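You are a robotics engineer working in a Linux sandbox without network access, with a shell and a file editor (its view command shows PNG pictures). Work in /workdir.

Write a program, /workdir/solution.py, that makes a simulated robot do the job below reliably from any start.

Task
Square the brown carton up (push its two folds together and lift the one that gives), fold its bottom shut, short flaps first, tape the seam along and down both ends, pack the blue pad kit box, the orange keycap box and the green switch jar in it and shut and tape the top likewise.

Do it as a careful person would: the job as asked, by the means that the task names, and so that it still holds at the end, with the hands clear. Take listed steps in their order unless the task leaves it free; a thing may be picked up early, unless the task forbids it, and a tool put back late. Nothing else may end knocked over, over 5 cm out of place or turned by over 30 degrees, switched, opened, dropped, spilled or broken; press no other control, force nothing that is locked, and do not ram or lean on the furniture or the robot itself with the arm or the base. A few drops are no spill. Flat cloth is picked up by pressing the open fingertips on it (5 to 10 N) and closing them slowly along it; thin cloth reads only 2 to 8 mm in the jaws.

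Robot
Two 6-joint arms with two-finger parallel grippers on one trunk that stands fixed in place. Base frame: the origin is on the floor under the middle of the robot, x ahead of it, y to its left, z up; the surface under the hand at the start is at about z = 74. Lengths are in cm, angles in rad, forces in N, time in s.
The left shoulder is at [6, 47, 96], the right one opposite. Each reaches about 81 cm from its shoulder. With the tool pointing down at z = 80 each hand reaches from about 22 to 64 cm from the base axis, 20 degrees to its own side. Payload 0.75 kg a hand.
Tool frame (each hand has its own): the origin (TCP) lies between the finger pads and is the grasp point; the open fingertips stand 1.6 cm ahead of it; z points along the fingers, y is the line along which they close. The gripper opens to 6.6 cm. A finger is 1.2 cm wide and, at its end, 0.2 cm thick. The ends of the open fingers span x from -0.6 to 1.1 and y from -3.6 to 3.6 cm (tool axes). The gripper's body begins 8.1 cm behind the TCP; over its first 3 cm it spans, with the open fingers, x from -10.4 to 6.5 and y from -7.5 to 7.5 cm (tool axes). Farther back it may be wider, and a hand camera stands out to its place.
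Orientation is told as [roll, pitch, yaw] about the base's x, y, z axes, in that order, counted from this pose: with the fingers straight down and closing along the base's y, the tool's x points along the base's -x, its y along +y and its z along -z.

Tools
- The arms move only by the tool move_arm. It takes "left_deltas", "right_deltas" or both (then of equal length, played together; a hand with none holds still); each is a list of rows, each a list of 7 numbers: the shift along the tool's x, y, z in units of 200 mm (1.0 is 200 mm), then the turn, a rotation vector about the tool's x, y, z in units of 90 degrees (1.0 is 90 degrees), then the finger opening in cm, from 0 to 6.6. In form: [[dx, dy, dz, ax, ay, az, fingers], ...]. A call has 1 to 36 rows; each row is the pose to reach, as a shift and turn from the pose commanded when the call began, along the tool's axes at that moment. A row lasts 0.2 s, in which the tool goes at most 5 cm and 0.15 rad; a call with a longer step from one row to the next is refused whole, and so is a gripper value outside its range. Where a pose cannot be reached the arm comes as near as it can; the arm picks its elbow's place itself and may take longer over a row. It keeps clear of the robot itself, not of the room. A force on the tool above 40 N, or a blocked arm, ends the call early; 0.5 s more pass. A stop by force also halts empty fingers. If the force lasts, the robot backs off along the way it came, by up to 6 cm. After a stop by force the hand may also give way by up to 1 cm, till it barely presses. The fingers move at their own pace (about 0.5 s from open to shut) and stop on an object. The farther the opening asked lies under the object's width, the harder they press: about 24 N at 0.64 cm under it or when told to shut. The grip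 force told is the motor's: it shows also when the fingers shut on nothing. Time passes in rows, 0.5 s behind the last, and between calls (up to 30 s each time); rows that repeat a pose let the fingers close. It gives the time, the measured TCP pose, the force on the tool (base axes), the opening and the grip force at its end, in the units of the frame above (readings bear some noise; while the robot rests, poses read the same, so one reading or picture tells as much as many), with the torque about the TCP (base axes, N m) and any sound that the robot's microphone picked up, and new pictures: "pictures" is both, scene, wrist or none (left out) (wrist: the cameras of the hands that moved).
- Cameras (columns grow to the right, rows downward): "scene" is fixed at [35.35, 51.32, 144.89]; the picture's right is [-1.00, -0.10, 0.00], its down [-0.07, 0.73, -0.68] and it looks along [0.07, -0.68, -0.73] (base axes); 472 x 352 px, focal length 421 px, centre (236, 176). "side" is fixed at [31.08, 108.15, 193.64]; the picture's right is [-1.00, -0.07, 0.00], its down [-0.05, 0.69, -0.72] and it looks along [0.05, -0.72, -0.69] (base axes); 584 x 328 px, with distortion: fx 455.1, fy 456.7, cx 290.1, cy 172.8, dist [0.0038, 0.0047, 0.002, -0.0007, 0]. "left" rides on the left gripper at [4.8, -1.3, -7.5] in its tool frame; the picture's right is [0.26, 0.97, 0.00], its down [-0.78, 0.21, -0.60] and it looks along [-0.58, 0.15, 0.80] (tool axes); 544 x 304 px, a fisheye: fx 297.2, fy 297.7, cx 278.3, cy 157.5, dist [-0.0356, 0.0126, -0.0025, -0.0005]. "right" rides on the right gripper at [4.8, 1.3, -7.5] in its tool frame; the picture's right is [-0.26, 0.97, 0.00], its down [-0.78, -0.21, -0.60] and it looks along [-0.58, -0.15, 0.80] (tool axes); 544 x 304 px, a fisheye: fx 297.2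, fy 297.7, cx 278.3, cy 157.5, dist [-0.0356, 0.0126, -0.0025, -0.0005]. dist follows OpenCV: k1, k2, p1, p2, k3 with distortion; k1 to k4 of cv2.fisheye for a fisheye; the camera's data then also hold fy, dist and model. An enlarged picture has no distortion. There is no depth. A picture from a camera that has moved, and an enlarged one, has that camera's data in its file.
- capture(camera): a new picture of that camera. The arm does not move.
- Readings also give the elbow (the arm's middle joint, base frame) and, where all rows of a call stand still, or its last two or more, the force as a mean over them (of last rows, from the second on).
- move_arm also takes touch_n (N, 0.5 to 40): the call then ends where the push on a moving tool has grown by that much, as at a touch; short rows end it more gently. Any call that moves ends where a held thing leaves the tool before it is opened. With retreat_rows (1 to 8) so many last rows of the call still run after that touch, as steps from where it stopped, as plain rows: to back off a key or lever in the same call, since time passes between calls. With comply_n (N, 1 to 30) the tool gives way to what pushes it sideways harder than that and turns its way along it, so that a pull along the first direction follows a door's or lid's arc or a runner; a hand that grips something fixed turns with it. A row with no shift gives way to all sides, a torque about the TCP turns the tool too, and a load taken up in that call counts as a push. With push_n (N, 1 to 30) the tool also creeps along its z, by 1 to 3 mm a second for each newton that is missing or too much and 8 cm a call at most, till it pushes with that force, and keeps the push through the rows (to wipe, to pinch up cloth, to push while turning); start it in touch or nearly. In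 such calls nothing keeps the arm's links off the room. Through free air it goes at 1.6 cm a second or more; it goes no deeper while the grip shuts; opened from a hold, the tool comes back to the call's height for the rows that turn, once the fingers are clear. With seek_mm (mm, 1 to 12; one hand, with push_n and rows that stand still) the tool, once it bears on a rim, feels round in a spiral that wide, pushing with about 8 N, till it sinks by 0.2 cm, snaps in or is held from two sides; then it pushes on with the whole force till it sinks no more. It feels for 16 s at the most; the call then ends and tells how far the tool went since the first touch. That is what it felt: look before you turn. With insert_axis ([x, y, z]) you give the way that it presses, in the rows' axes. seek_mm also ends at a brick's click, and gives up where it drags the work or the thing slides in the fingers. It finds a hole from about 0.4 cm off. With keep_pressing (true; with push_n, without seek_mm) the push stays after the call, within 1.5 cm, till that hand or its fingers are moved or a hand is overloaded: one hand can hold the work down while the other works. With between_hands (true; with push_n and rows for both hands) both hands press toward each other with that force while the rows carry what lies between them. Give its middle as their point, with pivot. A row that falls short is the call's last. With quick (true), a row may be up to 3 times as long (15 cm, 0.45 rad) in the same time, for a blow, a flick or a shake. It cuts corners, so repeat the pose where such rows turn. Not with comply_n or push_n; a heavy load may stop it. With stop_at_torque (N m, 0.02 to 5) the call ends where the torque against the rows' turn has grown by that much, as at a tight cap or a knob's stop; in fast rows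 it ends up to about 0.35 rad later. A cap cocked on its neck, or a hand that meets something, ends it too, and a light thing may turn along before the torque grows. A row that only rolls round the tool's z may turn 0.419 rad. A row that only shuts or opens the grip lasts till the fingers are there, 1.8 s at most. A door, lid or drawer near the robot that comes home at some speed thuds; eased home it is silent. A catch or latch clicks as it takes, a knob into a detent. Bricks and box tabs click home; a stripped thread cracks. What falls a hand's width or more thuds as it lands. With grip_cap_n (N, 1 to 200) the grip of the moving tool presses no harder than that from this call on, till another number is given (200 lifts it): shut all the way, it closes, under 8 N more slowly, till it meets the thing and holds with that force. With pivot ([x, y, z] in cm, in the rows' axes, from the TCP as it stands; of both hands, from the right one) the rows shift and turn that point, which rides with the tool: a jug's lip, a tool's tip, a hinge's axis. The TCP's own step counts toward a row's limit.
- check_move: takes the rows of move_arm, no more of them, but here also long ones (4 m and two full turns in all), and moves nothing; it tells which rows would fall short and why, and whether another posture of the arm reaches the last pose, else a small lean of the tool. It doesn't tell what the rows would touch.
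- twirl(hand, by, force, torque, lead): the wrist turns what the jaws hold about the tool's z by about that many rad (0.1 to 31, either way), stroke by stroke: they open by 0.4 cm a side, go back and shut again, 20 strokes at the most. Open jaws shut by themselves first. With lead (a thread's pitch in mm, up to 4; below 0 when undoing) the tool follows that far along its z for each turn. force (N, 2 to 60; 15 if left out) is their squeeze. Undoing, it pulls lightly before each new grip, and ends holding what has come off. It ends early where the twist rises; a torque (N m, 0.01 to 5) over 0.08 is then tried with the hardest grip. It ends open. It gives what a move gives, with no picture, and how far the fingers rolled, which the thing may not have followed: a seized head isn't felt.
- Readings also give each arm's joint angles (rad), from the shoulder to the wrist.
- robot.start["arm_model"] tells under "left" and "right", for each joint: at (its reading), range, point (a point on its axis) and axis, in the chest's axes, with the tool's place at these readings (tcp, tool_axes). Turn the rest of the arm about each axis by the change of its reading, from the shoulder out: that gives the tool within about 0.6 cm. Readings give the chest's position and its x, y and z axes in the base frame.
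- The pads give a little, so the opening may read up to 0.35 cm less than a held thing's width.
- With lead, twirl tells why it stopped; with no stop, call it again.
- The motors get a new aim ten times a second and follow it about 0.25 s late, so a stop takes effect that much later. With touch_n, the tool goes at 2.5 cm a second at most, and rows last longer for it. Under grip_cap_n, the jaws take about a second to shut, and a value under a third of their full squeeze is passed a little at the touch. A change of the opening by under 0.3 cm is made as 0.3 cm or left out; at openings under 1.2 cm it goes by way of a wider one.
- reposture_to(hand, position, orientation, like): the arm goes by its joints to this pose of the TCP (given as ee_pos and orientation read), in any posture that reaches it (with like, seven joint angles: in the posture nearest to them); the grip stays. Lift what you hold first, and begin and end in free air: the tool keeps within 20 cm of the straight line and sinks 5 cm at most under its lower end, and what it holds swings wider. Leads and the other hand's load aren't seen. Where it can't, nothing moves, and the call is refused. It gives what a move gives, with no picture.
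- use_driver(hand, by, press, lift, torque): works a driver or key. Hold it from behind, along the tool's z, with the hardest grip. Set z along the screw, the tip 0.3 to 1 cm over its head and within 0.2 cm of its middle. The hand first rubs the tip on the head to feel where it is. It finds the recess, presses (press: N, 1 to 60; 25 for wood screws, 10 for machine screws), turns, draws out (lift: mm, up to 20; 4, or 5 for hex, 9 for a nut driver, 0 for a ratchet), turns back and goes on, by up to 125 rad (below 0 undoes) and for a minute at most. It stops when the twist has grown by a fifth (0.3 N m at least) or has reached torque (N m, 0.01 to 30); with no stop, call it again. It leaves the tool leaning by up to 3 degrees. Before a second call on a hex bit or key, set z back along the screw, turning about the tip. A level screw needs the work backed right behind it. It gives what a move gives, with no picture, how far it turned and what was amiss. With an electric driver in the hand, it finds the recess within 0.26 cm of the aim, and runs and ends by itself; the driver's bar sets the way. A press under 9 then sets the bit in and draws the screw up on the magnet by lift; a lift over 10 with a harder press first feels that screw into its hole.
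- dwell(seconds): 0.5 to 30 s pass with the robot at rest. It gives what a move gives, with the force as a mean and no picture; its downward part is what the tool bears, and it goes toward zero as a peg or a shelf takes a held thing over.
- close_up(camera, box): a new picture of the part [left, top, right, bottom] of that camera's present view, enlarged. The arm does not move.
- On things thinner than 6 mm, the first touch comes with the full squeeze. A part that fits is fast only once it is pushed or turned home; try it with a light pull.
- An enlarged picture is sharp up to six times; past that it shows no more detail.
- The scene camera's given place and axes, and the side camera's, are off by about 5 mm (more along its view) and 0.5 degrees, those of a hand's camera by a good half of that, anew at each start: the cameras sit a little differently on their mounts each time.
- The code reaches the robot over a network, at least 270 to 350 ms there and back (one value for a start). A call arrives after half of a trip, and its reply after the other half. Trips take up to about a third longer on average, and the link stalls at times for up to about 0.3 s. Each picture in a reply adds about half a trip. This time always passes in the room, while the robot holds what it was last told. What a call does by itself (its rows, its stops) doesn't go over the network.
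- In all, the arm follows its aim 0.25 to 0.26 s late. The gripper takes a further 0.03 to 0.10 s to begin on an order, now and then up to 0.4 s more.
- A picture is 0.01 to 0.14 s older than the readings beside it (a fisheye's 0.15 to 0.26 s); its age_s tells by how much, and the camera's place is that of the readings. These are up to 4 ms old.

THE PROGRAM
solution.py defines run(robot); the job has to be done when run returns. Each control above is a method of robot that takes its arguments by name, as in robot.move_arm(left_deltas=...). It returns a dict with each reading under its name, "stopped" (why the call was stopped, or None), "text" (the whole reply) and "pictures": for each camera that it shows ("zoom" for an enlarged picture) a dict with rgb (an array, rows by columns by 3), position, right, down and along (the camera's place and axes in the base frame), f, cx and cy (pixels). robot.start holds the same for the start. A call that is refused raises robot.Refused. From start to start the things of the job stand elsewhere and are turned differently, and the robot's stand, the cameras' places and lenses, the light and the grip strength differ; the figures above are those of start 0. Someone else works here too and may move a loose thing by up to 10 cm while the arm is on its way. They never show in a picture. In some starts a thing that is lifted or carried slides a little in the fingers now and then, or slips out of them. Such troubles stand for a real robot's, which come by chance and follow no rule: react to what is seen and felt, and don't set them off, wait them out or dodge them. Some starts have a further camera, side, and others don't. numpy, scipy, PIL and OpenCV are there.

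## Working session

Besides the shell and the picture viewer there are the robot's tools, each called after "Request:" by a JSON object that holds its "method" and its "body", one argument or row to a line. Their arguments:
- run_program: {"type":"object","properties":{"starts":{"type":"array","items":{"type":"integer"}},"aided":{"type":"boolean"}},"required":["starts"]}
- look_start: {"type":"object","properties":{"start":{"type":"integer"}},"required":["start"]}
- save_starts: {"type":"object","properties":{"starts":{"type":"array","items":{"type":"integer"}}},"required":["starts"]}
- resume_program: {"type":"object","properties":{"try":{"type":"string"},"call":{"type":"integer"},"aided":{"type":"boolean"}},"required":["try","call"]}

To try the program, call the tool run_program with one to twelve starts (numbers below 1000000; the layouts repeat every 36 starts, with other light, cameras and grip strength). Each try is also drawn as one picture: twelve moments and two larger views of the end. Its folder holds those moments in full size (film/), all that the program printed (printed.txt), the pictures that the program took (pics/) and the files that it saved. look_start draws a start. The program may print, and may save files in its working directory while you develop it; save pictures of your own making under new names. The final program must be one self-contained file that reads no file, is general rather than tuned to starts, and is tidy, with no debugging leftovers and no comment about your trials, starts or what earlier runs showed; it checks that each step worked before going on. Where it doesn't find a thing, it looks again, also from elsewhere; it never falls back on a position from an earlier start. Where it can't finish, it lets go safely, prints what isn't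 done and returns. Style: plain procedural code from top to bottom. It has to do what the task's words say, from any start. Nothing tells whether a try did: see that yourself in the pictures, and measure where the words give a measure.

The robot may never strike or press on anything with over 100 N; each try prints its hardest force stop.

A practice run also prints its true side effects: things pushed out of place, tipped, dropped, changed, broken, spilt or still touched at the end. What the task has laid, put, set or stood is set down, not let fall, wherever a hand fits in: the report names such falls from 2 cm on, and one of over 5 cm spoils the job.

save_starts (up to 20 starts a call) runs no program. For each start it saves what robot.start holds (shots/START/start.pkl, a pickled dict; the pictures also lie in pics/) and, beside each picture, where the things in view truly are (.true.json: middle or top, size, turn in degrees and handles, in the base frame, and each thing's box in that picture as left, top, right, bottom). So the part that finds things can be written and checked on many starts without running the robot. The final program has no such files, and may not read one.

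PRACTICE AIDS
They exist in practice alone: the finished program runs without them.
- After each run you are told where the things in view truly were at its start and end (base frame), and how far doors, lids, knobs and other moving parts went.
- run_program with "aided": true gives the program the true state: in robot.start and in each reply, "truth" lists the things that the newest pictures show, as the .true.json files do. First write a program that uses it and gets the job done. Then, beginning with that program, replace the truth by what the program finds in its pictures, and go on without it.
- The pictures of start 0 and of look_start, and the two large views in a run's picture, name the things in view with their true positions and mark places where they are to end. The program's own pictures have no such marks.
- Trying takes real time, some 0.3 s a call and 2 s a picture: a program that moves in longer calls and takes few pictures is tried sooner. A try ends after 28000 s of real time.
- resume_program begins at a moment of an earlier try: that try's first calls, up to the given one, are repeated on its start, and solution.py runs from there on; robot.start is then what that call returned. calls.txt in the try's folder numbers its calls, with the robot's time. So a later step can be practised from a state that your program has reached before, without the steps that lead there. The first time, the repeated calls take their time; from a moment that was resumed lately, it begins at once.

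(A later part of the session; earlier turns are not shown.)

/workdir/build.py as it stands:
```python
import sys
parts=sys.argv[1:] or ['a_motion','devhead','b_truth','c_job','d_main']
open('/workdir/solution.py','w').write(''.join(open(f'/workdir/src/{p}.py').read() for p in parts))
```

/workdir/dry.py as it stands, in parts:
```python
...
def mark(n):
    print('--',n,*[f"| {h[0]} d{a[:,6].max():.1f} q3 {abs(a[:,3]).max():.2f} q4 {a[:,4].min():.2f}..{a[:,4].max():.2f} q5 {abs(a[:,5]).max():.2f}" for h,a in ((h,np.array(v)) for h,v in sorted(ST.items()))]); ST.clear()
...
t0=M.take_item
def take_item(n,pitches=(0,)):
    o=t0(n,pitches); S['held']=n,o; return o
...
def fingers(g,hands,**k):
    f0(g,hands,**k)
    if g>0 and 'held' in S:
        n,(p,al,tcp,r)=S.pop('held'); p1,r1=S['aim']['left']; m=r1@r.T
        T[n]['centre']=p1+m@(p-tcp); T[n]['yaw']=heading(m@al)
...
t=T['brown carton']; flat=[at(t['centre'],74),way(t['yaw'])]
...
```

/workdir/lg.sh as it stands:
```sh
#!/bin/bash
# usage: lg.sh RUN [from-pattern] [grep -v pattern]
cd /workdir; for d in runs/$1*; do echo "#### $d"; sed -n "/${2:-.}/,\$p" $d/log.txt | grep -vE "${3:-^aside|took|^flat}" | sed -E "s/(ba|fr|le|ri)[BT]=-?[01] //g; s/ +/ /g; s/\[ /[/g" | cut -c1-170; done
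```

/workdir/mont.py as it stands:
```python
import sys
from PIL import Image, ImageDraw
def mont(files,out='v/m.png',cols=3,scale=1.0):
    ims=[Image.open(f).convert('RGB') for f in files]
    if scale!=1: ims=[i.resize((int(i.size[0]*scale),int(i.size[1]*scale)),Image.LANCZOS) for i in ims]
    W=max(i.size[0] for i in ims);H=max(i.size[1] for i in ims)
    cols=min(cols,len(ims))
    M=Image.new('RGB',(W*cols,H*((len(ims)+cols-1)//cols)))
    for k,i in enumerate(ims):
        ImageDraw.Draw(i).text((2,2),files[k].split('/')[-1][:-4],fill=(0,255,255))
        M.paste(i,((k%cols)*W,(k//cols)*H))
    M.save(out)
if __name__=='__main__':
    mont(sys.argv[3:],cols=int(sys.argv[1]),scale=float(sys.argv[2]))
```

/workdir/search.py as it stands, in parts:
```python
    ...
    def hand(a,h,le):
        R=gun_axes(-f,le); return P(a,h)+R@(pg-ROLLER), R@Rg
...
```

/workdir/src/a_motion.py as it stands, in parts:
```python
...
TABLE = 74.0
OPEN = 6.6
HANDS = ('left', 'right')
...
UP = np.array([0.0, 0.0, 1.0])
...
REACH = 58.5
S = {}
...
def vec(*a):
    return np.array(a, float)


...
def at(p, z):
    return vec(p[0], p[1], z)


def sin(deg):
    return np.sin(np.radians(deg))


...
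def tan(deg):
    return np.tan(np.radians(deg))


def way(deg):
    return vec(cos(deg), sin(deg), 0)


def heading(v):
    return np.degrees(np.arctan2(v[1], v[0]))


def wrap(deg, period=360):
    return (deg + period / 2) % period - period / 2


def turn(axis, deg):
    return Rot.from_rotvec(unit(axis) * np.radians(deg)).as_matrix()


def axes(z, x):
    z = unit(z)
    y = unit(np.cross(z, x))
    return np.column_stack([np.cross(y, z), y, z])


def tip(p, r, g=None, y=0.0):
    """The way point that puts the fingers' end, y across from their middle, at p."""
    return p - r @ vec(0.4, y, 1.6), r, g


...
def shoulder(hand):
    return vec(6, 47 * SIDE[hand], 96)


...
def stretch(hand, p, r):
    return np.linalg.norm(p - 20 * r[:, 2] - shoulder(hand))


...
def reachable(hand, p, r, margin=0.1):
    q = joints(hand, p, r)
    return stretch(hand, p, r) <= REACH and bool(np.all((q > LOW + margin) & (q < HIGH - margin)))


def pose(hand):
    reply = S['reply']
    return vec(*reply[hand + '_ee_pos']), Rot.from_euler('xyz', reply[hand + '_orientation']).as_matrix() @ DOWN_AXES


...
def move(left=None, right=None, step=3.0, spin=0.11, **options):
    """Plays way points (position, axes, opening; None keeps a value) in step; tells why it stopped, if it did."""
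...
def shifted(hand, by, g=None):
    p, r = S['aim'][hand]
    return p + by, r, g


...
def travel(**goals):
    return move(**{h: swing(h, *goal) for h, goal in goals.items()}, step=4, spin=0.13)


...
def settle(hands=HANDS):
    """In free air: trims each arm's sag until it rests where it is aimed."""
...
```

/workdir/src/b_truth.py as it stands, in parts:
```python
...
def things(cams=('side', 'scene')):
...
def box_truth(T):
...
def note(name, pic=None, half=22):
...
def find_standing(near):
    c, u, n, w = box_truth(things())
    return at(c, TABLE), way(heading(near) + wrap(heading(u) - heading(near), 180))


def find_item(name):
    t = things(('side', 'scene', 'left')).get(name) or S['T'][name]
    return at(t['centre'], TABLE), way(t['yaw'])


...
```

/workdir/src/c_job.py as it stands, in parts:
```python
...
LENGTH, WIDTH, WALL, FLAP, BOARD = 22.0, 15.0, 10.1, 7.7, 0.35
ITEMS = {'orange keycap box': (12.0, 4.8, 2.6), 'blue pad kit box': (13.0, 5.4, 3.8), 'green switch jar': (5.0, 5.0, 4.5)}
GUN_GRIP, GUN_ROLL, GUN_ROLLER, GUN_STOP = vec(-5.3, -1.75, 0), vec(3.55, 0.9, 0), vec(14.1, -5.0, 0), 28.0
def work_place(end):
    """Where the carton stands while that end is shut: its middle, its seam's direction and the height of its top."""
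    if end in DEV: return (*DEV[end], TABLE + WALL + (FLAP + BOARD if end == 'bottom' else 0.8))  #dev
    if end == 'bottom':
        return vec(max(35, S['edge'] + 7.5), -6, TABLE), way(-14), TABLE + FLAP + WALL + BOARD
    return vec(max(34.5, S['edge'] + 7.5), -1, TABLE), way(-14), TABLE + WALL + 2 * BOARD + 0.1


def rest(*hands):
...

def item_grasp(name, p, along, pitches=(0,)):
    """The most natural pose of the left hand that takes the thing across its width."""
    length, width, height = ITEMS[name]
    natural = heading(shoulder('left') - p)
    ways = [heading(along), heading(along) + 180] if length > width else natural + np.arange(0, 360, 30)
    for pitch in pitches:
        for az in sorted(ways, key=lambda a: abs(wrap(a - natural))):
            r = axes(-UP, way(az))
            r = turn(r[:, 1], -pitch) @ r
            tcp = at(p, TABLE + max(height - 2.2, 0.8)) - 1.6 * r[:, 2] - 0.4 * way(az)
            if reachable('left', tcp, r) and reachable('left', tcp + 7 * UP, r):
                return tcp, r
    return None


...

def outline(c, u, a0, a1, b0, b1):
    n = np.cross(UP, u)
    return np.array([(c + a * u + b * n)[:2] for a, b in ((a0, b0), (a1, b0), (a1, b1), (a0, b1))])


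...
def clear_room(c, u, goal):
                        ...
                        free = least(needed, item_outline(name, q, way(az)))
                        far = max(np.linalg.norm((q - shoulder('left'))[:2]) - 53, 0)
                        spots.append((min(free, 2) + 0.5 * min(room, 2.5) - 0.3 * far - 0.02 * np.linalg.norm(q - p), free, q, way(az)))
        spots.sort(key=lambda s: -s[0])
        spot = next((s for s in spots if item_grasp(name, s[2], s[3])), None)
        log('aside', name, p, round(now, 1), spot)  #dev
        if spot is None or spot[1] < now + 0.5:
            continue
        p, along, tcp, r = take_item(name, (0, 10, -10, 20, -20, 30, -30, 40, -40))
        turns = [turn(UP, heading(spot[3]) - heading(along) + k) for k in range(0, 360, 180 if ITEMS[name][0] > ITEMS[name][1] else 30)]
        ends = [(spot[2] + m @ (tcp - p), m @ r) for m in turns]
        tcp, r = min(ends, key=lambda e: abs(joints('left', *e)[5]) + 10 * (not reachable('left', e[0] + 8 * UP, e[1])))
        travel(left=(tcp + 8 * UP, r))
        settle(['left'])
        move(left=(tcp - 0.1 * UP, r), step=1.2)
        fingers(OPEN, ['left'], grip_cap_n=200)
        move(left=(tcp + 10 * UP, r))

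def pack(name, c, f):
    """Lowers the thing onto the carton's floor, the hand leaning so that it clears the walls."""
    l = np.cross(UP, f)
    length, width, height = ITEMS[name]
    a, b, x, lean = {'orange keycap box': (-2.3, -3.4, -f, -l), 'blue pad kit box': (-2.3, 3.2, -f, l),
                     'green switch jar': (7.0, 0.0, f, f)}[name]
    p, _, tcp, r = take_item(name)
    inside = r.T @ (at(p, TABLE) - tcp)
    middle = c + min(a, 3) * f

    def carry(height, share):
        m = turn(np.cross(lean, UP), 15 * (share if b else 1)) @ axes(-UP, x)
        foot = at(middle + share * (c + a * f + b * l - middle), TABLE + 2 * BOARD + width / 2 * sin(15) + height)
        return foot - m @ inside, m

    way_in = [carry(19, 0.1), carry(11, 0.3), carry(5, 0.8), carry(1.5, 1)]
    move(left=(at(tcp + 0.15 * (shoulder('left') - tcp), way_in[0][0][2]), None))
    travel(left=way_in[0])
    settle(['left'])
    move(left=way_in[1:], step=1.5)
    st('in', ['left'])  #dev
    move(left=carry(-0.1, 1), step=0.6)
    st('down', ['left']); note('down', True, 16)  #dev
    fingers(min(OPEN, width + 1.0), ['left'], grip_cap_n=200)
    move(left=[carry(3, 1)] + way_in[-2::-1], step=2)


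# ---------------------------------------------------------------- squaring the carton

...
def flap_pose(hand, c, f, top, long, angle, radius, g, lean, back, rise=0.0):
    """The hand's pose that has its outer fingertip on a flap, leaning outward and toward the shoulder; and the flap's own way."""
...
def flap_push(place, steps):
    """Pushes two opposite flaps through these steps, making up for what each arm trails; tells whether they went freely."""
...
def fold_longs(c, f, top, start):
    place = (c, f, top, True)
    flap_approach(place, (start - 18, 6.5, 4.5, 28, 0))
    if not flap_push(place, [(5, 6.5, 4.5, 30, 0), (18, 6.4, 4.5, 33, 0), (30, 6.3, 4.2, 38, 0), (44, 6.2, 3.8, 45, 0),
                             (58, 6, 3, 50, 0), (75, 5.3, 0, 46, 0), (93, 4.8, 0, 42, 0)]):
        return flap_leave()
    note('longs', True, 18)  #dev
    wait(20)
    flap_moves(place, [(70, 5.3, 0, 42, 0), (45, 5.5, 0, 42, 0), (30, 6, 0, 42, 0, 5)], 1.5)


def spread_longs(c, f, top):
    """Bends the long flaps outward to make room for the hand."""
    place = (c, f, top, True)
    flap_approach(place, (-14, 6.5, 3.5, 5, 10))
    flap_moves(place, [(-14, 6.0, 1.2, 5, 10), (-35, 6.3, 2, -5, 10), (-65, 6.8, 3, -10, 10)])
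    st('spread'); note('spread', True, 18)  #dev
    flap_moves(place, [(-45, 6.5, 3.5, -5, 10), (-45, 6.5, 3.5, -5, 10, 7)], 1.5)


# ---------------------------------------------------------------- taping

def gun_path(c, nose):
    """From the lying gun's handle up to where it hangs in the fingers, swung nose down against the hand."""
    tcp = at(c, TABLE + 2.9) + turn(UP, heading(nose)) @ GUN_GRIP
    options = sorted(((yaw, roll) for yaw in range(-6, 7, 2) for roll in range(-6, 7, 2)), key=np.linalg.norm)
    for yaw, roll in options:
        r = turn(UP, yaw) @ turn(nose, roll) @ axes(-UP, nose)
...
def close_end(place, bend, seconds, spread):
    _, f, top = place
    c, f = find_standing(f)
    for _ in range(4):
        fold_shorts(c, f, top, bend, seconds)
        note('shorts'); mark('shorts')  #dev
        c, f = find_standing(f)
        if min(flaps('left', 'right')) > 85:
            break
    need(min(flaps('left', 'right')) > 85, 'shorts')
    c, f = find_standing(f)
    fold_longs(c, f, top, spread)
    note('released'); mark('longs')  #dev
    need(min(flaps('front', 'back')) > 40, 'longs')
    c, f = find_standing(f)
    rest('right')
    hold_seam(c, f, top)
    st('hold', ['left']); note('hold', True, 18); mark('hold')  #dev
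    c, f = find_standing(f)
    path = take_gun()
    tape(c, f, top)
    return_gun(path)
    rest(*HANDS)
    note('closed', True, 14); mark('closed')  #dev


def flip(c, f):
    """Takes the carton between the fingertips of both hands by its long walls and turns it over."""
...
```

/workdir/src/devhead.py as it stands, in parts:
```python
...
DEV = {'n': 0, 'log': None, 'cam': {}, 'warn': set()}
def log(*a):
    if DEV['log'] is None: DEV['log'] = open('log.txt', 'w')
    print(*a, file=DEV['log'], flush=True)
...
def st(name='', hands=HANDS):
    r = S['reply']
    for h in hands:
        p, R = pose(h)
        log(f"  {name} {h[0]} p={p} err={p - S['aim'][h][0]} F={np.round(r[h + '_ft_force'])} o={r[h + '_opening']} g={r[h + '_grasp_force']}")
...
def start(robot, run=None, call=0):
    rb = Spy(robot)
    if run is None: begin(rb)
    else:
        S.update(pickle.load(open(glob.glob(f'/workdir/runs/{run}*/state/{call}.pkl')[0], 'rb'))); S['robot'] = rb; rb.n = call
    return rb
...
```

```bash
cd /workdir && ./lg.sh 056 . "^  -?[0-9]+ [lr] pxx" | sed -E 's/w=\[[^]]*\]//' | tail -n +15
```

```text
 90 r p=[39.6 -7.7 92.6] err=[-0.4 0.5 -0.2] F=[6. 7. 2.] o=0.0 g=22.7
== flat call 258 t=322
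over: t=330 c=[33.7 -5.6 86.6] az=155  leB=130 leW=87 riB=131 
{'left': np.float64(147.48), 'right': np.float64(137.96)}
shorts 130: t=335 c=[33.9 -5.9 86.6] az=156  leB=77 leW=87 riB=76 
== shorts call 275 t=335
5: t=347 c=[34.1 -5.8 86.6] az=155  baB=2 frB=2 leB=77 leW=88 riB=76 
 5 l p=[37.3 -0. 100.4] err=[0.5 0.4 -0.4] F=[-9. 12. -3.] o=4.58 g=1.3
 5 r p=[31.6 -11.8 100.8] err=[-0.2 -0.2 0. ] F=[-4. -8. -3.] o=4.56 g=0.0
18: t=350 c=[34.4 -5.6 86.6] az=152  baB=12 frB=12 leB=77 leW=90 riB=76 
 18 l p=[37.5 -0.6 100.3] err=[1.2 1. -0.3] F=[3. 4. 7.] o=4.62 g=2.3
 18 r p=[32.3 -10.8 100.8] err=[0. -0.3 0.2] F=[-4. -7. 6.] o=4.62 g=1.5
30: t=354 c=[35.3 -4.8 86.6] az=148  baB=12 baT=-3 frB=12 frT=4 leB=77 leW=90 riB=77 
 30 l p=[39.1 0.2 100.3] err=[3.2 2.6 0.3] F=[8. 8. 12.] o=4.3 g=4.0
 30 r p=[32.9 -10.2 100.8] err=[0.3 -0.6 0.8] F=[-4. -10. 17.] o=4.26 g=2.4
40: t=357 c=[36.4 -4.5 86.6] az=145  baB=13 baT=-2 frB=13 frT=7 leB=78 leW=90 riB=78 
 40 l p=[40.6 0.6 100.3] err=[4.9 3.6 0.9] F=[7. 13. 12.] o=4.14 g=3.9
 40 r p=[33.1 -9.8 99.6] err=[0.2 -0.8 0.2] F=[-8. -13. 13.] o=4.07 g=3.9
back: t=362 c=[34.1 -6.2 86.6] az=159  leB=77 leW=88 riB=76 
over: t=382 c=[34.1 -5.7 86.6] az=159  frT=2 leB=136 leW=87 riB=136 
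{'left': np.float64(148.43999999999997), 'right': np.float64(143.48)}
shorts 136: t=387 c=[34.3 -6. 86.6] az=159  leB=82 leW=87 riB=87 
== shorts call 330 t=387
5: t=400 c=[34.4 -6.1 86.6] az=158  baB=4 frB=3 leB=82 leW=88 riB=84 
 5 l p=[37.1 -0.2 100.4] err=[0.2 0.3 -0.4] F=[-7. 13. -3.] o=4.49 g=0.8
 5 r p=[32.4 -12.1 100.8] err=[-0.1 -0.2 0. ] F=[-6. -8. -2.] o=4.56 g=0.5
18: t=404 c=[34.6 -6.1 86.6] az=157  baB=15 frB=14 leB=82 leW=89 riB=83 
 18 l p=[37. -1. 100.4] err=[0.6 0.7 -0.2] F=[1. 5. 7.] o=4.54 g=1.7
 18 r p=[33. -11.1 100.8] err=[0.1 -0.4 0.2] F=[0. -3. 6.] o=4.6 g=2.0
30: t=407 c=[34.7 -5.8 86.6] az=157  baB=25 frB=20 frT=4 leB=83 leW=90 riB=84 
 30 l p=[38. -0.9 99.5] err=[1.9 1.5 -0.5] F=[8. -0. 7.] o=4.28 g=2.3
 30 r p=[33.6 -10.3 100.5] err=[0.3 -0.4 0.5] F=[-1. -5. 12.] o=4.22 g=1.5
40: t=411 c=[34.5 -6.1 86.6] az=157  baB=39 frB=21 leB=85 leW=89 riB=87 
 40 l p=[38.5 -1.3 99.4] err=[2.6 1.8 0. ] F=[7. 2. 5.] o=4.01 g=1.9
 40 r p=[33.9 -9.8 99.7] err=[0.4 -0.5 0.4] F=[0. -5. 8.] o=3.93 g=1.9
50: t=415 c=[34.1 -6.4 86.6] az=154  baB=54 frB=38 leB=87 leW=89 riB=88 
 50 l p=[37.8 -2.3 98.8] err=[2. 1.1 0.3] F=[9. -3. 6.] o=3.61 g=0.0
 50 r p=[33.8 -9.1 98.7] err=[0.2 -0.2 0.2] F=[0. -4. 6.] o=3.65 g=1.4
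58: t=418 c=[33.8 -6.6 86.6] az=154  baB=62 frB=46 leB=87 leW=89 riB=88 
 58 l p=[37.5 -2.7 98.2] err=[1.8 0.8 0.8] F=[5. 2. 8.] o=2.98 g=0.1
 58 r p=[33.9 -9. 97.9] err=[0.2 -0.1 0.5] F=[-0. -3. 6.] o=3.04 g=0.1
back: t=423 c=[33.3 -6.8 86.6] az=157  baB=33 frB=23 leB=85 leW=90 riB=85 
```

```bash
cd /workdir; grep -HE "^(over|shorts|longs|released):" runs/0[345]*/log.txt | sed -E 's/w=\[[^]]*\]//; s/c=\[[^]]*\]//; s/runs\///; s/\/log.txt//; s/(ba|fr|le|ri)[T]=-?[0-9]+ //g; s/ +/ /g' | head -70
```

```text
031_start6:released: u=[1. 0. 0.] baB=53 frB=51 leB=89 leW=88 riB=89 
038_start0:over: t=227 az=-94 leW=78 
038_start0:shorts: t=253 az=-94 leW=78 
038_start0:longs: t=268 az=-94 leW=78 
038_start0:released: t=292 az=-94 leW=78 
038_start6:over: t=197 az=-88 leW=2 
038_start6:shorts: t=223 az=-88 leW=2 
038_start6:longs: t=238 az=-88 leW=2 
038_start6:released: t=262 az=-88 leW=2 
038_start6:over: t=560 az=-88 leW=2 
038_start6:shorts: t=636 az=-88 leW=2 
038_start6:longs: t=647 az=-88 leW=2 
038_start6:released: t=670 az=-88 leW=2 
042_start14:over: t=284 az=155 leB=142 leW=87 riB=145 
042_start14:shorts: t=311 az=154 leB=88 leW=88 riB=88 
042_start14:longs: t=328 az=152 baB=84 leB=89 leW=87 riB=90 
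042_start14:released: t=353 az=153 baB=47 frB=-10 leB=88 leW=90 riB=88 
042_start21:over: t=263 az=152 leB=134 leW=88 riB=143 
042_start21:shorts: t=290 az=151 leB=85 leW=87 riB=87 
042_start21:longs: t=310 az=148 baB=44 frB=-30 leB=86 leW=89 riB=87 
042_start21:released: t=334 az=149 baB=26 frB=-23 leB=85 leW=89 riB=86 
043_start12:over: t=319 az=158 leB=147 leW=88 riB=142 
043_start12:shorts: t=370 az=157 leB=94 leW=87 riB=94 
043_start12:longs: t=390 az=152 baB=90 frB=27 leB=94 leW=87 riB=93 
043_start12:released: t=416 az=154 baB=53 frB=13 leB=90 leW=88 riB=89 
043_start19:over: t=266 az=160 baB=-2 leB=19 leW=88 riB=33 
043_start19:shorts: t=318 az=162 baB=-2 leB=-14 leW=85 riB=30 
043_start19:over: t=334 az=171 baB=-2 leB=-9 leW=87 riB=44 
043_start19:shorts: t=386 az=167 baB=-2 leB=-15 leW=83 riB=33 
043_start19:over: t=402 az=167 baB=-3 leB=-12 leW=92 riB=31 
043_start19:shorts: t=454 az=170 baB=-3 leB=-14 leW=84 riB=27 
043_start19:over: t=467 az=180 baB=-3 leB=124 leW=87 
043_start19:shorts: t=518 az=178 baB=-4 leB=76 leW=89 riB=8 
043_start29:over: t=311 az=157 leB=142 leW=88 riB=144 
043_start29:shorts: t=363 az=156 leB=88 leW=88 riB=89 
043_start29:over: t=379 az=157 leB=145 leW=88 riB=147 
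043_start29:shorts: t=430 az=157 leB=88 leW=88 riB=89 
043_start29:over: t=444 az=157 leB=145 leW=88 riB=147 
043_start29:shorts: t=496 az=157 leB=88 leW=88 riB=89 
043_start29:over: t=510 az=158 leB=145 leW=88 riB=147 
043_start29:shorts: t=561 az=157 leB=88 leW=88 riB=89 
043_start29:longs: t=582 az=154 baB=87 frB=19 leB=89 leW=87 riB=90 
043_start29:released: t=607 az=157 baB=52 frB=9 leB=88 leW=88 riB=89 
043_start6:over: t=283 az=155 leB=143 leW=87 riB=142 
043_start6:shorts: t=334 az=154 leB=95 leW=87 riB=96 
043_start6:longs: t=353 az=149 baB=78 frB=24 leB=91 leW=87 riB=89 
043_start6:released: t=378 az=153 baB=46 frB=12 leB=88 leW=89 riB=87 
046_start12:over: t=332 az=155 leB=147 leW=87 riB=142 
046_start12:shorts: t=353 az=154 leB=95 leW=87 riB=96 
046_start12:longs: t=384 az=154 baB=90 frB=90 leB=90 leW=88 riB=90 
046_start12:released: t=411 az=154 baB=53 frB=53 leB=90 leW=87 riB=90 
048_start12:over: t=494 az=153 baB=90 frB=90 leB=90 leW=87 riB=90 
055_start12:over: t=324 az=155 leB=126 leW=87 riB=120 
055_start12:over: t=388 az=147 baB=-3 frB=6 leB=148 leW=92 riB=89 
055_start12:over: t=452 az=147 baB=-4 frB=11 leB=147 leW=92 riB=89 
056_start12:over: t=330 az=155 leB=130 leW=87 riB=131 
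056_start12:over: t=382 az=159 leB=136 leW=87 riB=136 
```

```bash
cd /workdir && python3 - <<'EOF'
s=open('src/c_job.py').read()
a=s.index("def item_grasp("); b=s.index("def outline(")
s=s[:a]+'''def item_grasp(name, p, along, pitches=(PACK_PITCH,)):
    """The most natural pose of the left hand that takes the thing across its width, leaning along its length."""
    length, width, height = ITEMS[name]
    natural = heading(shoulder('left') - p)
    ways = [heading(along), heading(along) + 180] if length > width else natural + np.arange(0, 360, 30)
    for pitch in pitches:
        for az in sorted(ways, key=lambda a: abs(wrap(a - natural))):
            r = axes(-UP - tan(pitch) * way(az), way(az))
            tcp = tip(at(p, TABLE + max(height - 2.3, 0.7)) - (1.3 if length > width else 0.2) * pitch / PACK_PITCH * way(az), r)[0]
            if reachable('left', tcp, r) and reachable('left', tcp + 7 * UP, r):
                return tcp, r
    return None


def take_item(name, pitches=(PACK_PITCH,)):
    p, along = find_item(name)
    tcp, r = item_grasp(name, p, along, pitches)
    travel(left=(tcp + 8 * UP, r, OPEN))
    settle(['left'])
    move(left=(tcp, r), step=1.5)
    fingers(0, ['left'], grip_cap_n=12)
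    move(left=(tcp + 8 * UP, r), step=2)
    st('took ' + name, ['left'])  #dev
    return p, along, tcp, r


'''+s[b:]
a=s.index("def pack("); b=s.index("# ---------------------------------------------------------------- squaring the carton")
s=s[:a]+'''def pack(name, c, f):
    """Lowers the thing across the carton onto its floor, the hand leaning so that it clears the walls."""
    l = np.cross(UP, f)
    length, width, height = ITEMS[name]
    end = {'blue pad kit box': -1, 'orange keycap box': 1}.get(name, 0)
    p, _, tcp, r = take_item(name)
    inside = r.T @ (at(p, TABLE) - tcp)
    m = turn(l, -17 * end) @ axes(-UP - tan(PACK_PITCH) * l, l)
    foot = at(c, TABLE + 2 * BOARD) + (end * (3.6 + width / 2) * f + width / 2 * sin(17) * UP if end else -2 * l - BOARD * UP)

    def carry(height, g=None):
        return foot + height * UP - m @ inside, m, g

    move(left=(at(tcp + 0.15 * (shoulder('left') - tcp), carry(19)[0][2]), None))
    travel(left=carry(19))
    settle(['left'])
    move(left=carry(1.5), step=1.5)
    st('in', ['left'])  #dev
    move(left=carry(-0.2), step=0.6)
    st('down', ['left']); note('down', True, 16)  #dev
    fingers(min(OPEN, width + 1.2), ['left'], grip_cap_n=200)
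    move(left=[shifted('left', 3 * UP - end * f), carry(17)], step=2)
    note('left in', True, 16); log({k: (t['centre'], t['yaw']) for k, t in things().items() if k in ITEMS})  #dev


'''+s[b:]
s=s.replace("ITEMS = {'orange keycap box': (12.0, 4.8, 2.6), 'blue pad kit box': (13.0, 5.4, 3.8), 'green switch jar': (5.0, 5.0, 4.5)}",
"ITEMS = {'blue pad kit box': (13.0, 5.4, 3.8), 'orange keycap box': (12.0, 4.8, 2.6), 'green switch jar': (5.0, 5.0, 4.5)}\nPACK_PITCH = 16")
s=s.replace("p, along, tcp, r = take_item(name, (0, 10, -10, 20, -20, 30, -30, 40, -40))","p, along, tcp, r = take_item(name, (0, 10, -10, 20, -20, 30, -30, 40, -40))")
a=s.index("def spread_longs("); b=s.index("# ---------------------------------------------------------------- taping")
s=s[:a]+'''def spread_longs(c, f, top):
    """Hooks the long flaps from inside and bends them outward to make room for the hand."""
    def hooks(angle, radius, rise=0.0):
        poses = {h: flap_pose(h, c, f, top, True, angle, radius, -OPEN, 8, 8, rise)[0] for h in HANDS}
        return {h: (p, r, OPEN) for h, (p, r, _) in poses.items()}

    travel(**hooks(22, 6, 5))
    settle()
    path = [hooks(*s) for s in ((22, 6), (0, 5.6), (-25, 5.3), (-50, 5), (-78, 4.8))]
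    move(**{h: [p[h] for p in path] for h in HANDS}, step=1)
    st('spread'); note('spread', True, 18)  #dev
    path = [hooks(*s) for s in ((-50, 5), (-20, 5.5), (-20, 5.5, 8))]
    move(**{h: [p[h] for p in path] for h in HANDS}, step=1.5)


'''+s[b:]
open('src/c_job.py','w').write(s)
EOF
cat > src/t_x.py <<'EOF'


def run(robot):
    robot = start(robot, '053_start12', 471)
    S['edge'] = 23
    DEV['top'] = (vec(35, -3, TABLE), way(-14))
    flip(*find_standing(work_place('bottom')[1]))
    note('flipped', True); mark('flipped')
    if box_truth(things())[3][2] < 0.99: return
    rest(*HANDS)
    spread_longs(*find_standing(work_place('top')[1]), work_place('top')[2])
    note('spread'); mark('spread')
    rest('right')
    for name in ITEMS:
        pack(name, *find_standing(work_place('top')[1]))
    note('packed', True, 14); mark('packed')
EOF
python3 build.py && sed -i 's/def take_item(n,pitches=(0,)):/def take_item(n,pitches=(16,)):/' dry.py && python3 dry.py 12 2>&1 | grep -E "LIMIT|packed|spread|flipped"; python3 build.py a_motion devhead b_truth c_job t_x
```

```text
  LIMIT 28 left ['body'] [28.1 16.9 78.9] [0.99, 0.3, 2.28, -0.37, 0.25, 0.61] 30.7
  LIMIT 29 left ['body'] [28.1 16.9 77.7] [0.99, 0.33, 2.28, -0.43, 0.21, 0.67] 30.6
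  LIMIT 67 right ['body'] [29.1 -5.8 89.5] [1.49, 0.65, 1.83, -1.53, 1.39, 0.9] 41.5
-- flipped | l d45.9 q3 1.88 q4 1.34..1.61 q5 2.49 | r d40.2 q3 2.53 q4 1.22..1.62 q5 2.52
-- spread | l d54.2 q3 1.68 q4 0.91..1.62 q5 2.65 | r d43.2 q3 2.31 q4 0.69..1.63 q5 2.72
  LIMIT 147 left ['far'] [32.2 -2.7 99.9] [0.98, 0.81, 0.54, 0.32, 1.74, -0.37] 59.7
  LIMIT 148 left ['far'] [29.4 -5.7 96. ] [1.02, 0.95, 0.44, 0.41, 1.75, -0.68] 60.1
  LIMIT 151 left ['far'] [29.7 -6.  92. ] [1.01, 0.94, 0.58, 0.41, 1.63, -0.74] 59.5
  LIMIT 152 left ['far'] [31.9 -4.8 94.6] [0.97, 0.93, 0.52, 0.4, 1.68, -0.73] 59.8
  LIMIT 157 left ['far'] [41.3 -6.2 96.9] [0.98, 0.87, 0.54, 0.02, 1.35, -0.86] 59.7
  LIMIT 158 left ['far'] [39.9 -8.5 95.2] [1.02, 0.91, 0.52, -0.0, 1.3, -0.83] 59.8
  LIMIT 161 left ['far'] [39.9 -8.5 94.6] [1.02, 0.91, 0.55, -0.0, 1.28, -0.83] 59.6
  LIMIT 167 left ['far'] [34.5 -5.2 99.5] [1.02, 0.82, 0.54, 0.16, 1.58, -0.62] 59.7
  LIMIT 168 left ['far'] [34.1 -7.4 95.5] [1.03, 0.95, 0.42, 0.2, 1.57, -0.76] 60.2
  LIMIT 171 left ['far'] [34.5 -8.1 89.9] [1.03, 0.96, 0.58, 0.2, 1.4, -0.8] 59.4
-- packed | l d60.8 q3 0.58 q4 0.29..1.88 q5 1.28 | r d44.2 q3 0.06 q4 1.21..1.63 q5 1.13
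  LIMIT 172 left ['far'] [33.8 -8.3 95.5] [1.04, 1.02, 0.28, 0.2, 1.62, -0.74] 60.5
```

Request:
{"method": "resume_program", "body": {
  "try": "053_start12",
  "call": 471,
  "aided": true
}}

```text
start 12: the program ran to its end; ended at 840 s after 132 calls; force stops 1, the hardest at 41 N; side effects: none; picture: runs/057_start12/film.png
truly, at the start (base frame, cm): brown carton middle [43.1, -11.8, 74.2], turned -73.0 degrees; blue pad kit box middle [31.2, 10.4, 75.9], turned -75.0 degrees; brown carton inside top [38.8, -13.1, 81.8], turned -73.0 degrees; orange keycap box middle [42.0, 14.3, 75.3], turned -89.0 degrees; green switch jar middle [55.4, 6.4, 76.2], turned -58.0 degrees; brown carton back wall middle [47.4, -26.2, 75.1], turned to 178.0 degrees (shut 90.0, open 0.0); brown carton back bottom flap middle [38.9, -28.7, 75.1], turned to 0.0 degrees (shut 90.0, open 0.0); brown carton right wall middle [48.4, -29.6, 74.4], turned to 2.0 degrees (shut 90.0, open 0.0); brown carton right bottom flap middle [40.3, -32.0, 74.4], turned to -0.0 degrees (shut 90.0, open 0.0); brown carton back top flap middle [55.9, -23.6, 75.1], turned to 0.0 degrees (shut 90.0, open 0.0); brown carton right top flap middle [56.5, -27.1, 74.4], turned to -0.0 degrees (shut 90.0, open 0.0); brown carton front bottom flap middle [34.6, -14.4, 74.2], turned to 0.0 degrees (shut 90.0, open 0.0); brown carton left wall middle [42.1, -8.5, 74.8], turned to 2.0 degrees (shut 90.0, open 0.0); brown carton left bottom flap middle [34.0, -10.9, 74.8], turned to 0.0 degrees (shut 90.0, open 0.0); brown carton front top flap middle [51.6, -9.3, 74.2], turned to 0.0 degrees (shut 90.0, open 0.0); brown carton left top flap middle [50.2, -6.0, 74.8], turned to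 0.0 degrees (shut 90.0, open 0.0)
truly, at the end (base frame, cm): brown carton middle [36.1, 26.3, 79.2], turned -28.0 degrees; blue pad kit box middle [27.5, 22.9, 76.6], turned -115.0 degrees; brown carton inside top [32.5, 19.5, 74.8], turned -28.0 degrees; orange keycap box middle [49.7, 25.4, 75.3], turned -40.0 degrees; green switch jar middle [34.5, 17.8, 76.8], turned -141.0 degrees; brown carton right top flap middle [42.7, 14.2, 87.7], turned to 0.2 degrees (shut 90.0, open 0.0); brown carton back top flap middle [28.6, 10.5, 87.5], turned to -33.1 degrees (shut 90.0, open 0.0); brown carton front top flap middle [37.5, 28.9, 86.7], turned to -51.2 degrees (shut 90.0, open 0.0); brown carton left top flap middle [22.9, 24.5, 87.7], turned to 0.3 degrees (shut 90.0, open 0.0); brown carton back wall middle [29.5, 12.4, 79.2], turned to 92.6 degrees (shut 90.0, open 0.0); brown carton right wall middle [42.7, 14.1, 79.2], turned to 87.4 degrees (shut 90.0, open 0.0); brown carton left wall middle [22.9, 24.5, 79.2], turned to 87.4 degrees (shut 90.0, open 0.0); brown carton back bottom flap middle [31.3, 15.8, 74.2], turned to 90.0 degrees (shut 90.0, open 0.0); brown carton right bottom flap middle [39.3, 15.8, 74.5], turned to 89.7 degrees (shut 90.0, open 0.0); brown carton front bottom flap middle [34.3, 22.9, 74.2], turned to 90.0 degrees (shut 90.0, open 0.0); brown carton left bottom flap middle [26.3, 22.9, 74.5], turned to 89.7 degrees (shut 90.0, open 0.0)
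truly, parts that move: brown carton back wall turns from 90 (shut) to 0 (open) degrees: 178 at the start, 92.5 to 178 on the way, 92.6 at the end; brown carton back bottom flap turns from 90 (shut) to 0 (open) degrees: 0 at the start, 0 to 90.2 on the way, 90 at the end; brown carton right wall turns from 90 (shut) to 0 (open) degrees: 2 at the start, 2 to 87.5 on the way, 87.4 at the end; brown carton right bottom flap turns from 90 (shut) to 0 (open) degrees: -0 at the start, -0 to 90 on the way, 89.7 at the end; brown carton back top flap turns from 90 (shut) to 0 (open) degrees: 0 at the start, -65.4 to 0.4 on the way, -33.1 at the end; brown carton right top flap turns from 90 (shut) to 0 (open) degrees: -0 at the start, -9 to 0.2 on the way, 0.2 at the end; brown carton front bottom flap turns from 90 (shut) to 0 (open) degrees: 0 at the start, 0 to 90.3 on the way, 90 at the end; brown carton left wall turns from 90 (shut) to 0 (open) degrees: 2 at the start, 2 to 87.5 on the way, 87.4 at the end
```

```bash
cd /workdir && ./lg.sh 057 . "xxx" ; python3 mont.py 4 0.55 runs/057_start12/s*.png
```

```text
#### runs/057_start12
 LIMIT 474 right ['body'] [29.4 -16.3 88.1] [0.7, 0.57, 2.63, 2.7, 1.62, -0.98] 21.1
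 LIMIT 475 right ['body'] [29.6 -15.8 84.3] [0.71, 0.75, 2.55, 2.71, 1.72, -1.03] 23.2
 LIMIT 476 right ['body'] [29.6 -15.8 84.3] [0.71, 0.75, 2.55, 2.71, 1.72, -1.03] 23.2
 LIMIT 477 right ['body'] [29.6 -15.8 84.3] [0.71, 0.75, 2.55, 2.71, 1.72, -1.03] 23.2
 LIMIT 478 right ['body'] [29.8 -15.4 84.3] [0.72, 0.75, 2.54, 2.72, 1.7, -1.02] 23.6
 squeeze l p=[40.9 4.8 84.7] err=[2.8 2.3 0.3] F=[0. 14. 2.] o=2.18 g=0.1
 squeeze r p=[31.1 -12.9 84.4] err=[-0. -0.5 0.1] F=[-9. -17. 2.] o=2.27 g=1.2
squeeze: t=664 c=[35.6 -4.3 86.6] az=149 w=[-0. 0. -1.] baB=90 frB=90 leB=90 leW=88 riB=90 
 turned l p=[39.5 7.5 86.2] err=[2.9 2.4 0.5] F=[6. 12. 3.] o=2.21 g=0.0
 turned r p=[33.4 -12. 85.5] err=[0.7 -1.1 -0.4] F=[1. -12. 2.] o=2.18 g=0.1
turned: t=678 c=[33.9 -1.8 82.5] az=-21 w=[-0. 0. 1.] baB=90 frB=90 leB=90 leW=87 riB=90 
flipped: t=685 c=[33. -2.1 79.2] az=-20 w=[-0. -0. 1.] baB=90 frB=90 leB=90 leW=87 riB=90 
== flipped call 493 t=685
 spread l p=[38.1 11.5 87.8] err=[-0.6 -1.1 1.4] F=[-3. -3. 11.] o=6.59 g=1.4
 spread r p=[27.8 -16. 87.7] err=[0.1 0.9 1.3] F=[1. 4. 11.] o=6.59 g=0.0
spread: t=713 c=[32.8 -2.1 79.2] az=-19 w=[-0. -0. 1.] baB=90 baT=-65 frB=90 frT=-63 leB=90 leW=87 riB=90 
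spread: t=718 c=[32.8 -2. 79.2] az=-19 w=[-0. -0. 1.] baB=90 baT=-33 frB=90 frT=-32 leB=90 leW=87 riB=90 
== spread call 514 t=718
 took blue pad kit box l p=[32.7 22.8 84.7] err=[-0.2 0.1 -0.5] F=[0. 0. -7.] o=5.33 g=9.3
 in l p=[27.4 -1.4 80.3] err=[0.1 0. 0.3] F=[0. -1. 1.] o=5.33 g=10.3
 down l p=[27.5 -1.5 79.2] err=[0.2 -0.1 0.9] F=[-1. 3. 8.] o=5.33 g=9.8
down: t=752 c=[32.9 -2.1 79.2] az=-19 w=[-0. -0. 1.] baB=90 baT=-33 frB=90 frT=-32 leB=90 leW=88 riB=90 
left in: t=758 c=[32.9 -2.1 79.2] az=-19 w=[-0. -0. 1.] baB=90 baT=-33 frB=90 frT=-32 leB=90 leW=88 riB=90 
{'blue pad kit box': ([26.9, -0.4, 76.6], -107.0), 'orange keycap box': ([48.0, 20.0, 75.3], -45.0), 'green switch jar': ([54.0, 25.4, 76.3], -46.0)}
 STOPPED 555 stopped in row 5 (left hand): the force on the tool passed its limit at 41 N (the readings are from after the 
 took orange keycap box l p=[49.7 19.4 85.3] err=[0.8 0.2 1. ] F=[2. -1. 1.] o=0.0 g=10.9
 in l p=[38.2 -4.9 79.5] err=[0.7 0.2 0.4] F=[-0. -1. 2.] o=0.0 g=10.1
 down l p=[38.3 -4.8 77.8] err=[0.8 0.3 0.3] F=[-1. 1. 4.] o=0.0 g=9.8
down: t=792 c=[34.8 19.4 79.2] az=-26 w=[-0. -0. 1.] baB=90 baT=-33 frB=90 frT=-32 leB=90 leW=87 riB=90 
left in: t=798 c=[34.8 19.4 79.2] az=-26 w=[-0. -0. 1.] baB=90 baT=-33 frB=90 frT=-32 leB=90 leW=87 riB=90 
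{'blue pad kit box': ([29.4, 22.7, 76.6], -113.0), 'orange keycap box': ([49.8, 24.8, 75.3], -26.0), 'green switch jar': ([54.8, 27.7, 76.3], -44.0)}
 took green switch jar l p=[54.9 27.9 85.8] err=[-0. 0.2 -0. ] F=[1. 0. -5.] o=4.85 g=9.5
 in l p=[34.3 17.3 79.9] err=[0.4 -0.1 0.2] F=[-0. -1. 4.] o=4.85 g=9.8
 down l p=[34.5 17.1 78.9] err=[0.6 -0.3 0.9] F=[-4. 3. 17.] o=4.94 g=13.3
down: t=828 c=[32.9 19.3 79.2] az=-27 w=[-0. -0. 1.] baB=90 baT=-33 frB=90 frT=-51 leB=90 leW=87 riB=90 
left in: t=835 c=[32.9 19.3 79.2] az=-27 w=[-0. -0. 1.] baB=90 baT=-33 frB=90 frT=-51 leB=90 leW=87 riB=90 
{'blue pad kit box': ([27.5, 22.9, 76.6], -115.0), 'orange keycap box': ([49.7, 25.4, 75.3], -40.0), 'green switch jar': ([34.5, 17.8, 76.8], -141.0)}
packed: t=835 c=[32.9 19.3 79.2] az=-27 w=[-0. -0. 1.] baB=90 baT=-33 frB=90 frT=-51 leB=90 leW=87 riB=90 
== packed call 603 t=835
```

View /workdir/v/m.png

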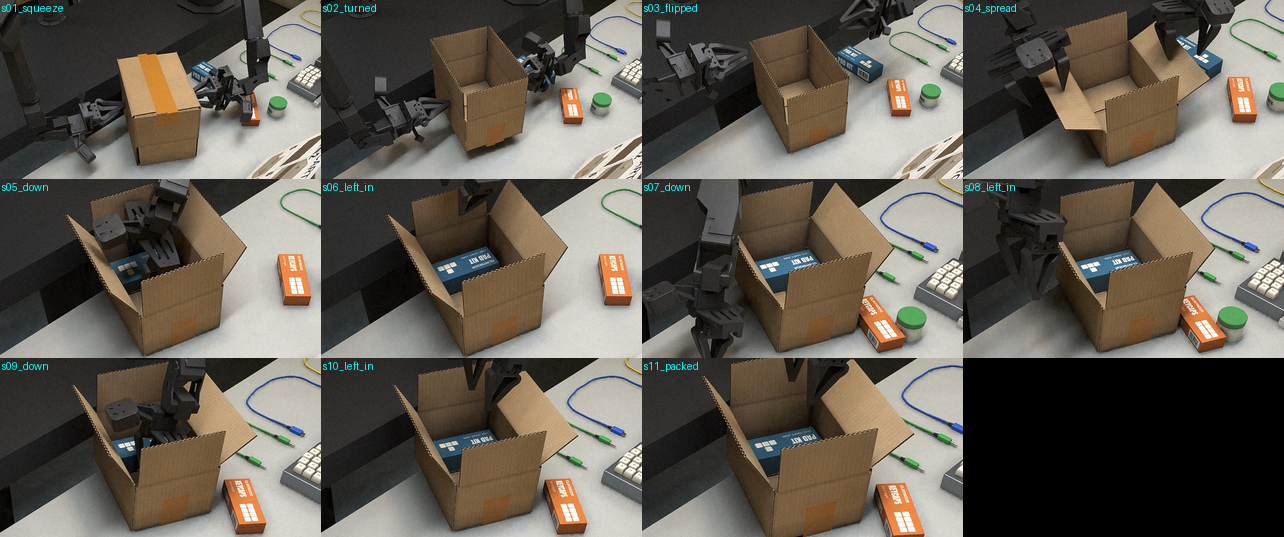

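```bash
cd /workdir && python3 - <<'EOF'
s=open('src/c_job.py').read()
s=s.replace('''    tcp, r = item_grasp(name, p, along, pitches)
    travel(left=(tcp + 8 * UP, r, OPEN))
''','''    tcp, r = item_grasp(name, p, along, pitches)
    travel(left=(*within_reach('left', at(tcp, 97), r), OPEN))
    move(left=(tcp + 8 * UP, r))
''')
s=s.replace('''    def carry(height, g=None):
        return foot + height * UP - m @ inside, m, g

    move(left=(at(tcp + 0.15 * (shoulder('left') - tcp), carry(19)[0][2]), None))
    travel(left=carry(19))
    settle(['left'])
    move(left=carry(1.5), step=1.5)
''','''    def carry(height):
        return within_reach('left', foot + height * UP - m @ inside, m)

    move(left=within_reach('left', at(tcp, 98), r))
    travel(left=carry(20))
    settle(['left'])
    move(left=[carry(h) for h in (15, 10, 5, 1.5)], step=1.5)
''')
s=s.replace("move(left=[shifted('left', 3 * UP - end * f), carry(17)], step=2)","move(left=[shifted('left', 3 * UP - end * f), carry(10), carry(19)], step=2)")
open('src/c_job.py','w').write(s)
s=open('src/a_motion.py').read()
s=s.replace('''def pose(hand):''','''def within_reach(hand, p, r):
    """The pose, leant toward the arm's shoulder as far as it has to be."""
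    axis = np.cross(UP, shoulder(hand) - p)
    return next((p, turn(axis, lean) @ r) for lean in range(0, 41, 2) if stretch(hand, p, turn(axis, lean) @ r) < REACH or lean == 40)


def pose(hand):''')
open('src/a_motion.py','w').write(s)
EOF
cat > src/t_x.py <<'EOF'


def run(robot):
    robot = start(robot, '057_start12', 514)
    S['edge'] = 23
    DEV['top'] = (vec(35, -3, TABLE), way(-14))
    rest('right')
    for name in ITEMS:
        pack(name, *find_standing(work_place('top')[1]))
    note('packed', True, 14); mark('packed')
    try:
        close_end(work_place('top'), 160, 20, -33)
    except Failed as e:
        log('FAILED', e)
EOF
sed -i "s/        if min(flaps('left', 'right')) > 85:/        if min(flaps('left', 'right')) > 80:/; s/need(min(flaps('left', 'right')) > 85, 'shorts')/need(min(flaps('left', 'right')) > 80, 'shorts')/; s/    for _ in range(4):\n        fold_shorts/    for _ in range(1):\n        fold_shorts/" src/c_job.py
python3 - <<'EOF'
s=open('/workdir/src/c_job.py').read()
s=s.replace("    for _ in range(4):\n        fold_shorts","    for _ in range(1):\n        fold_shorts")
s=s.replace("""    if not flap_push(place, [(5, 6.5, 4.5, 30, 0), (18, 6.4""","""    if not flap_push(place, [(a, 6.5, 4.5, 28, 0) for a in range(start + 3, 0, 15)] + [(5, 6.5, 4.5, 30, 0), (18, 6.4""")
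open('/workdir/src/c_job.py','w').write(s)
EOF
python3 build.py && python3 dry.py 12 2>&1 | grep -E "LIMIT|packed|spread|flipped"; python3 build.py a_motion devhead b_truth c_job t_x
```

```text
  LIMIT 31 left ['body'] [28.1 16.9 78.9] [0.99, 0.3, 2.28, -0.37, 0.25, 0.61] 30.7
  LIMIT 32 left ['body'] [28.1 16.9 77.7] [0.99, 0.33, 2.28, -0.43, 0.21, 0.67] 30.6
  LIMIT 70 right ['body'] [29.1 -5.8 89.5] [1.49, 0.65, 1.83, -1.53, 1.39, 0.9] 41.5
-- flipped | l d45.9 q3 1.88 q4 1.34..1.61 q5 2.49 | r d40.2 q3 2.53 q4 1.22..1.62 q5 2.52
-- spread | l d54.2 q3 1.68 q4 0.91..1.62 q5 2.65 | r d43.2 q3 2.31 q4 0.69..1.63 q5 2.72
-- packed | l d58.5 q3 0.58 q4 0.29..1.52 q5 1.28 | r d44.2 q3 0.06 q4 1.21..1.63 q5 1.13
```

Request:
{"method": "resume_program", "body": {
  "try": "057_start12",
  "call": 514,
  "aided": true
}}

```text
start 12: the program ran to its end; ended at 921 s after 140 calls; force stops 1, the hardest at 43 N; side effects: none; picture: runs/058_start12/film.png
truly, at the start (base frame, cm): brown carton middle [43.1, -11.8, 74.2], turned -73.0 degrees; blue pad kit box middle [31.2, 10.4, 75.9], turned -75.0 degrees; brown carton inside top [38.8, -13.1, 81.8], turned -73.0 degrees; orange keycap box middle [42.0, 14.3, 75.3], turned -89.0 degrees; green switch jar middle [55.4, 6.4, 76.2], turned -58.0 degrees; brown carton back wall middle [47.4, -26.2, 75.1], turned to 178.0 degrees (shut 90.0, open 0.0); brown carton back bottom flap middle [38.9, -28.7, 75.1], turned to 0.0 degrees (shut 90.0, open 0.0); brown carton right wall middle [48.4, -29.6, 74.4], turned to 2.0 degrees (shut 90.0, open 0.0); brown carton right bottom flap middle [40.3, -32.0, 74.4], turned to -0.0 degrees (shut 90.0, open 0.0); brown carton back top flap middle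 [55.9, -23.6, 75.1], turned to 0.0 degrees (shut 90.0, open 0.0); brown carton right top flap middle [56.5, -27.1, 74.4], turned to -0.0 degrees (shut 90.0, open 0.0); brown carton front bottom flap middle [34.6, -14.4, 74.2], turned to 0.0 degrees (shut 90.0, open 0.0); brown carton left wall middle [42.1, -8.5, 74.8], turned to 2.0 degrees (shut 90.0, open 0.0); brown carton left bottom flap middle [34.0, -10.9, 74.8], turned to 0.0 degrees (shut 90.0, open 0.0); brown carton front top flap middle [51.6, -9.3, 74.2], turned to 0.0 degrees (shut 90.0, open 0.0); brown carton left top flap middle [50.2, -6.0, 74.8], turned to 0.0 degrees (shut 90.0, open 0.0)
truly, at the end (base frame, cm): brown carton middle [34.6, 4.7, 79.2], turned -23.0 degrees; blue pad kit box middle [26.1, -0.4, 76.6], turned -112.0 degrees; brown carton inside top [31.6, -2.3, 74.8], turned -23.0 degrees; orange keycap box middle [39.6, -5.2, 76.0], turned -107.0 degrees; green switch jar middle [31.8, -4.6, 76.6], turned -135.0 degrees; brown carton front top flap middle [34.8, 5.3, 88.1], turned to -8.8 degrees (shut 90.0, open 0.0); brown carton back top flap middle [29.5, -8.9, 88.0], turned to 11.6 degrees (shut 90.0, open 0.0); brown carton right top flap middle [38.6, -5.5, 84.0], turned to 88.9 degrees (shut 90.0, open 0.0); brown carton left top flap middle [25.1, 0.6, 84.5], turned to 81.2 degrees (shut 90.0, open 0.0); brown carton back wall middle [29.2, -9.7, 79.2], turned to 92.6 degrees (shut 90.0, open 0.0); brown carton right wall middle [42.2, -6.8, 79.2], turned to 87.4 degrees (shut 90.0, open 0.0); brown carton left wall middle [21.6, 1.9, 79.2], turned to 87.4 degrees (shut 90.0, open 0.0); brown carton back bottom flap middle [30.7, -6.1, 74.2], turned to 90.0 degrees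 (shut 90.0, open 0.0); brown carton front bottom flap middle [33.1, 1.2, 74.2], turned to 90.0 degrees (shut 90.0, open 0.0); brown carton right bottom flap middle [38.6, -5.5, 74.5], turned to 89.7 degrees (shut 90.0, open 0.0); brown carton left bottom flap middle [25.2, 0.6, 74.5], turned to 89.7 degrees (shut 90.0, open 0.0)
truly, parts that move: brown carton back wall turns from 90 (shut) to 0 (open) degrees: 178 at the start, 92.4 to 178 on the way, 92.6 at the end; brown carton back bottom flap turns from 90 (shut) to 0 (open) degrees: 0 at the start, 0 to 90.2 on the way, 90 at the end; brown carton right wall turns from 90 (shut) to 0 (open) degrees: 2 at the start, 2 to 87.6 on the way, 87.4 at the end; brown carton right bottom flap turns from 90 (shut) to 0 (open) degrees: -0 at the start, -0 to 90 on the way, 89.7 at the end; brown carton back top flap turns from 90 (shut) to 0 (open) degrees: 0 at the start, -65.4 to 44.5 on the way, 11.6 at the end; brown carton right top flap turns from 90 (shut) to 0 (open) degrees: -0 at the start, -0.1 to 146.7 on the way, 88.9 at the end; brown carton front bottom flap turns from 90 (shut) to 0 (open) degrees: 0 at the start, 0 to 90.3 on the way, 90 at the end; brown carton left wall turns from 90 (shut) to 0 (open) degrees: 2 at the start, 2 to 87.6 on the way, 87.4 at the end
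```

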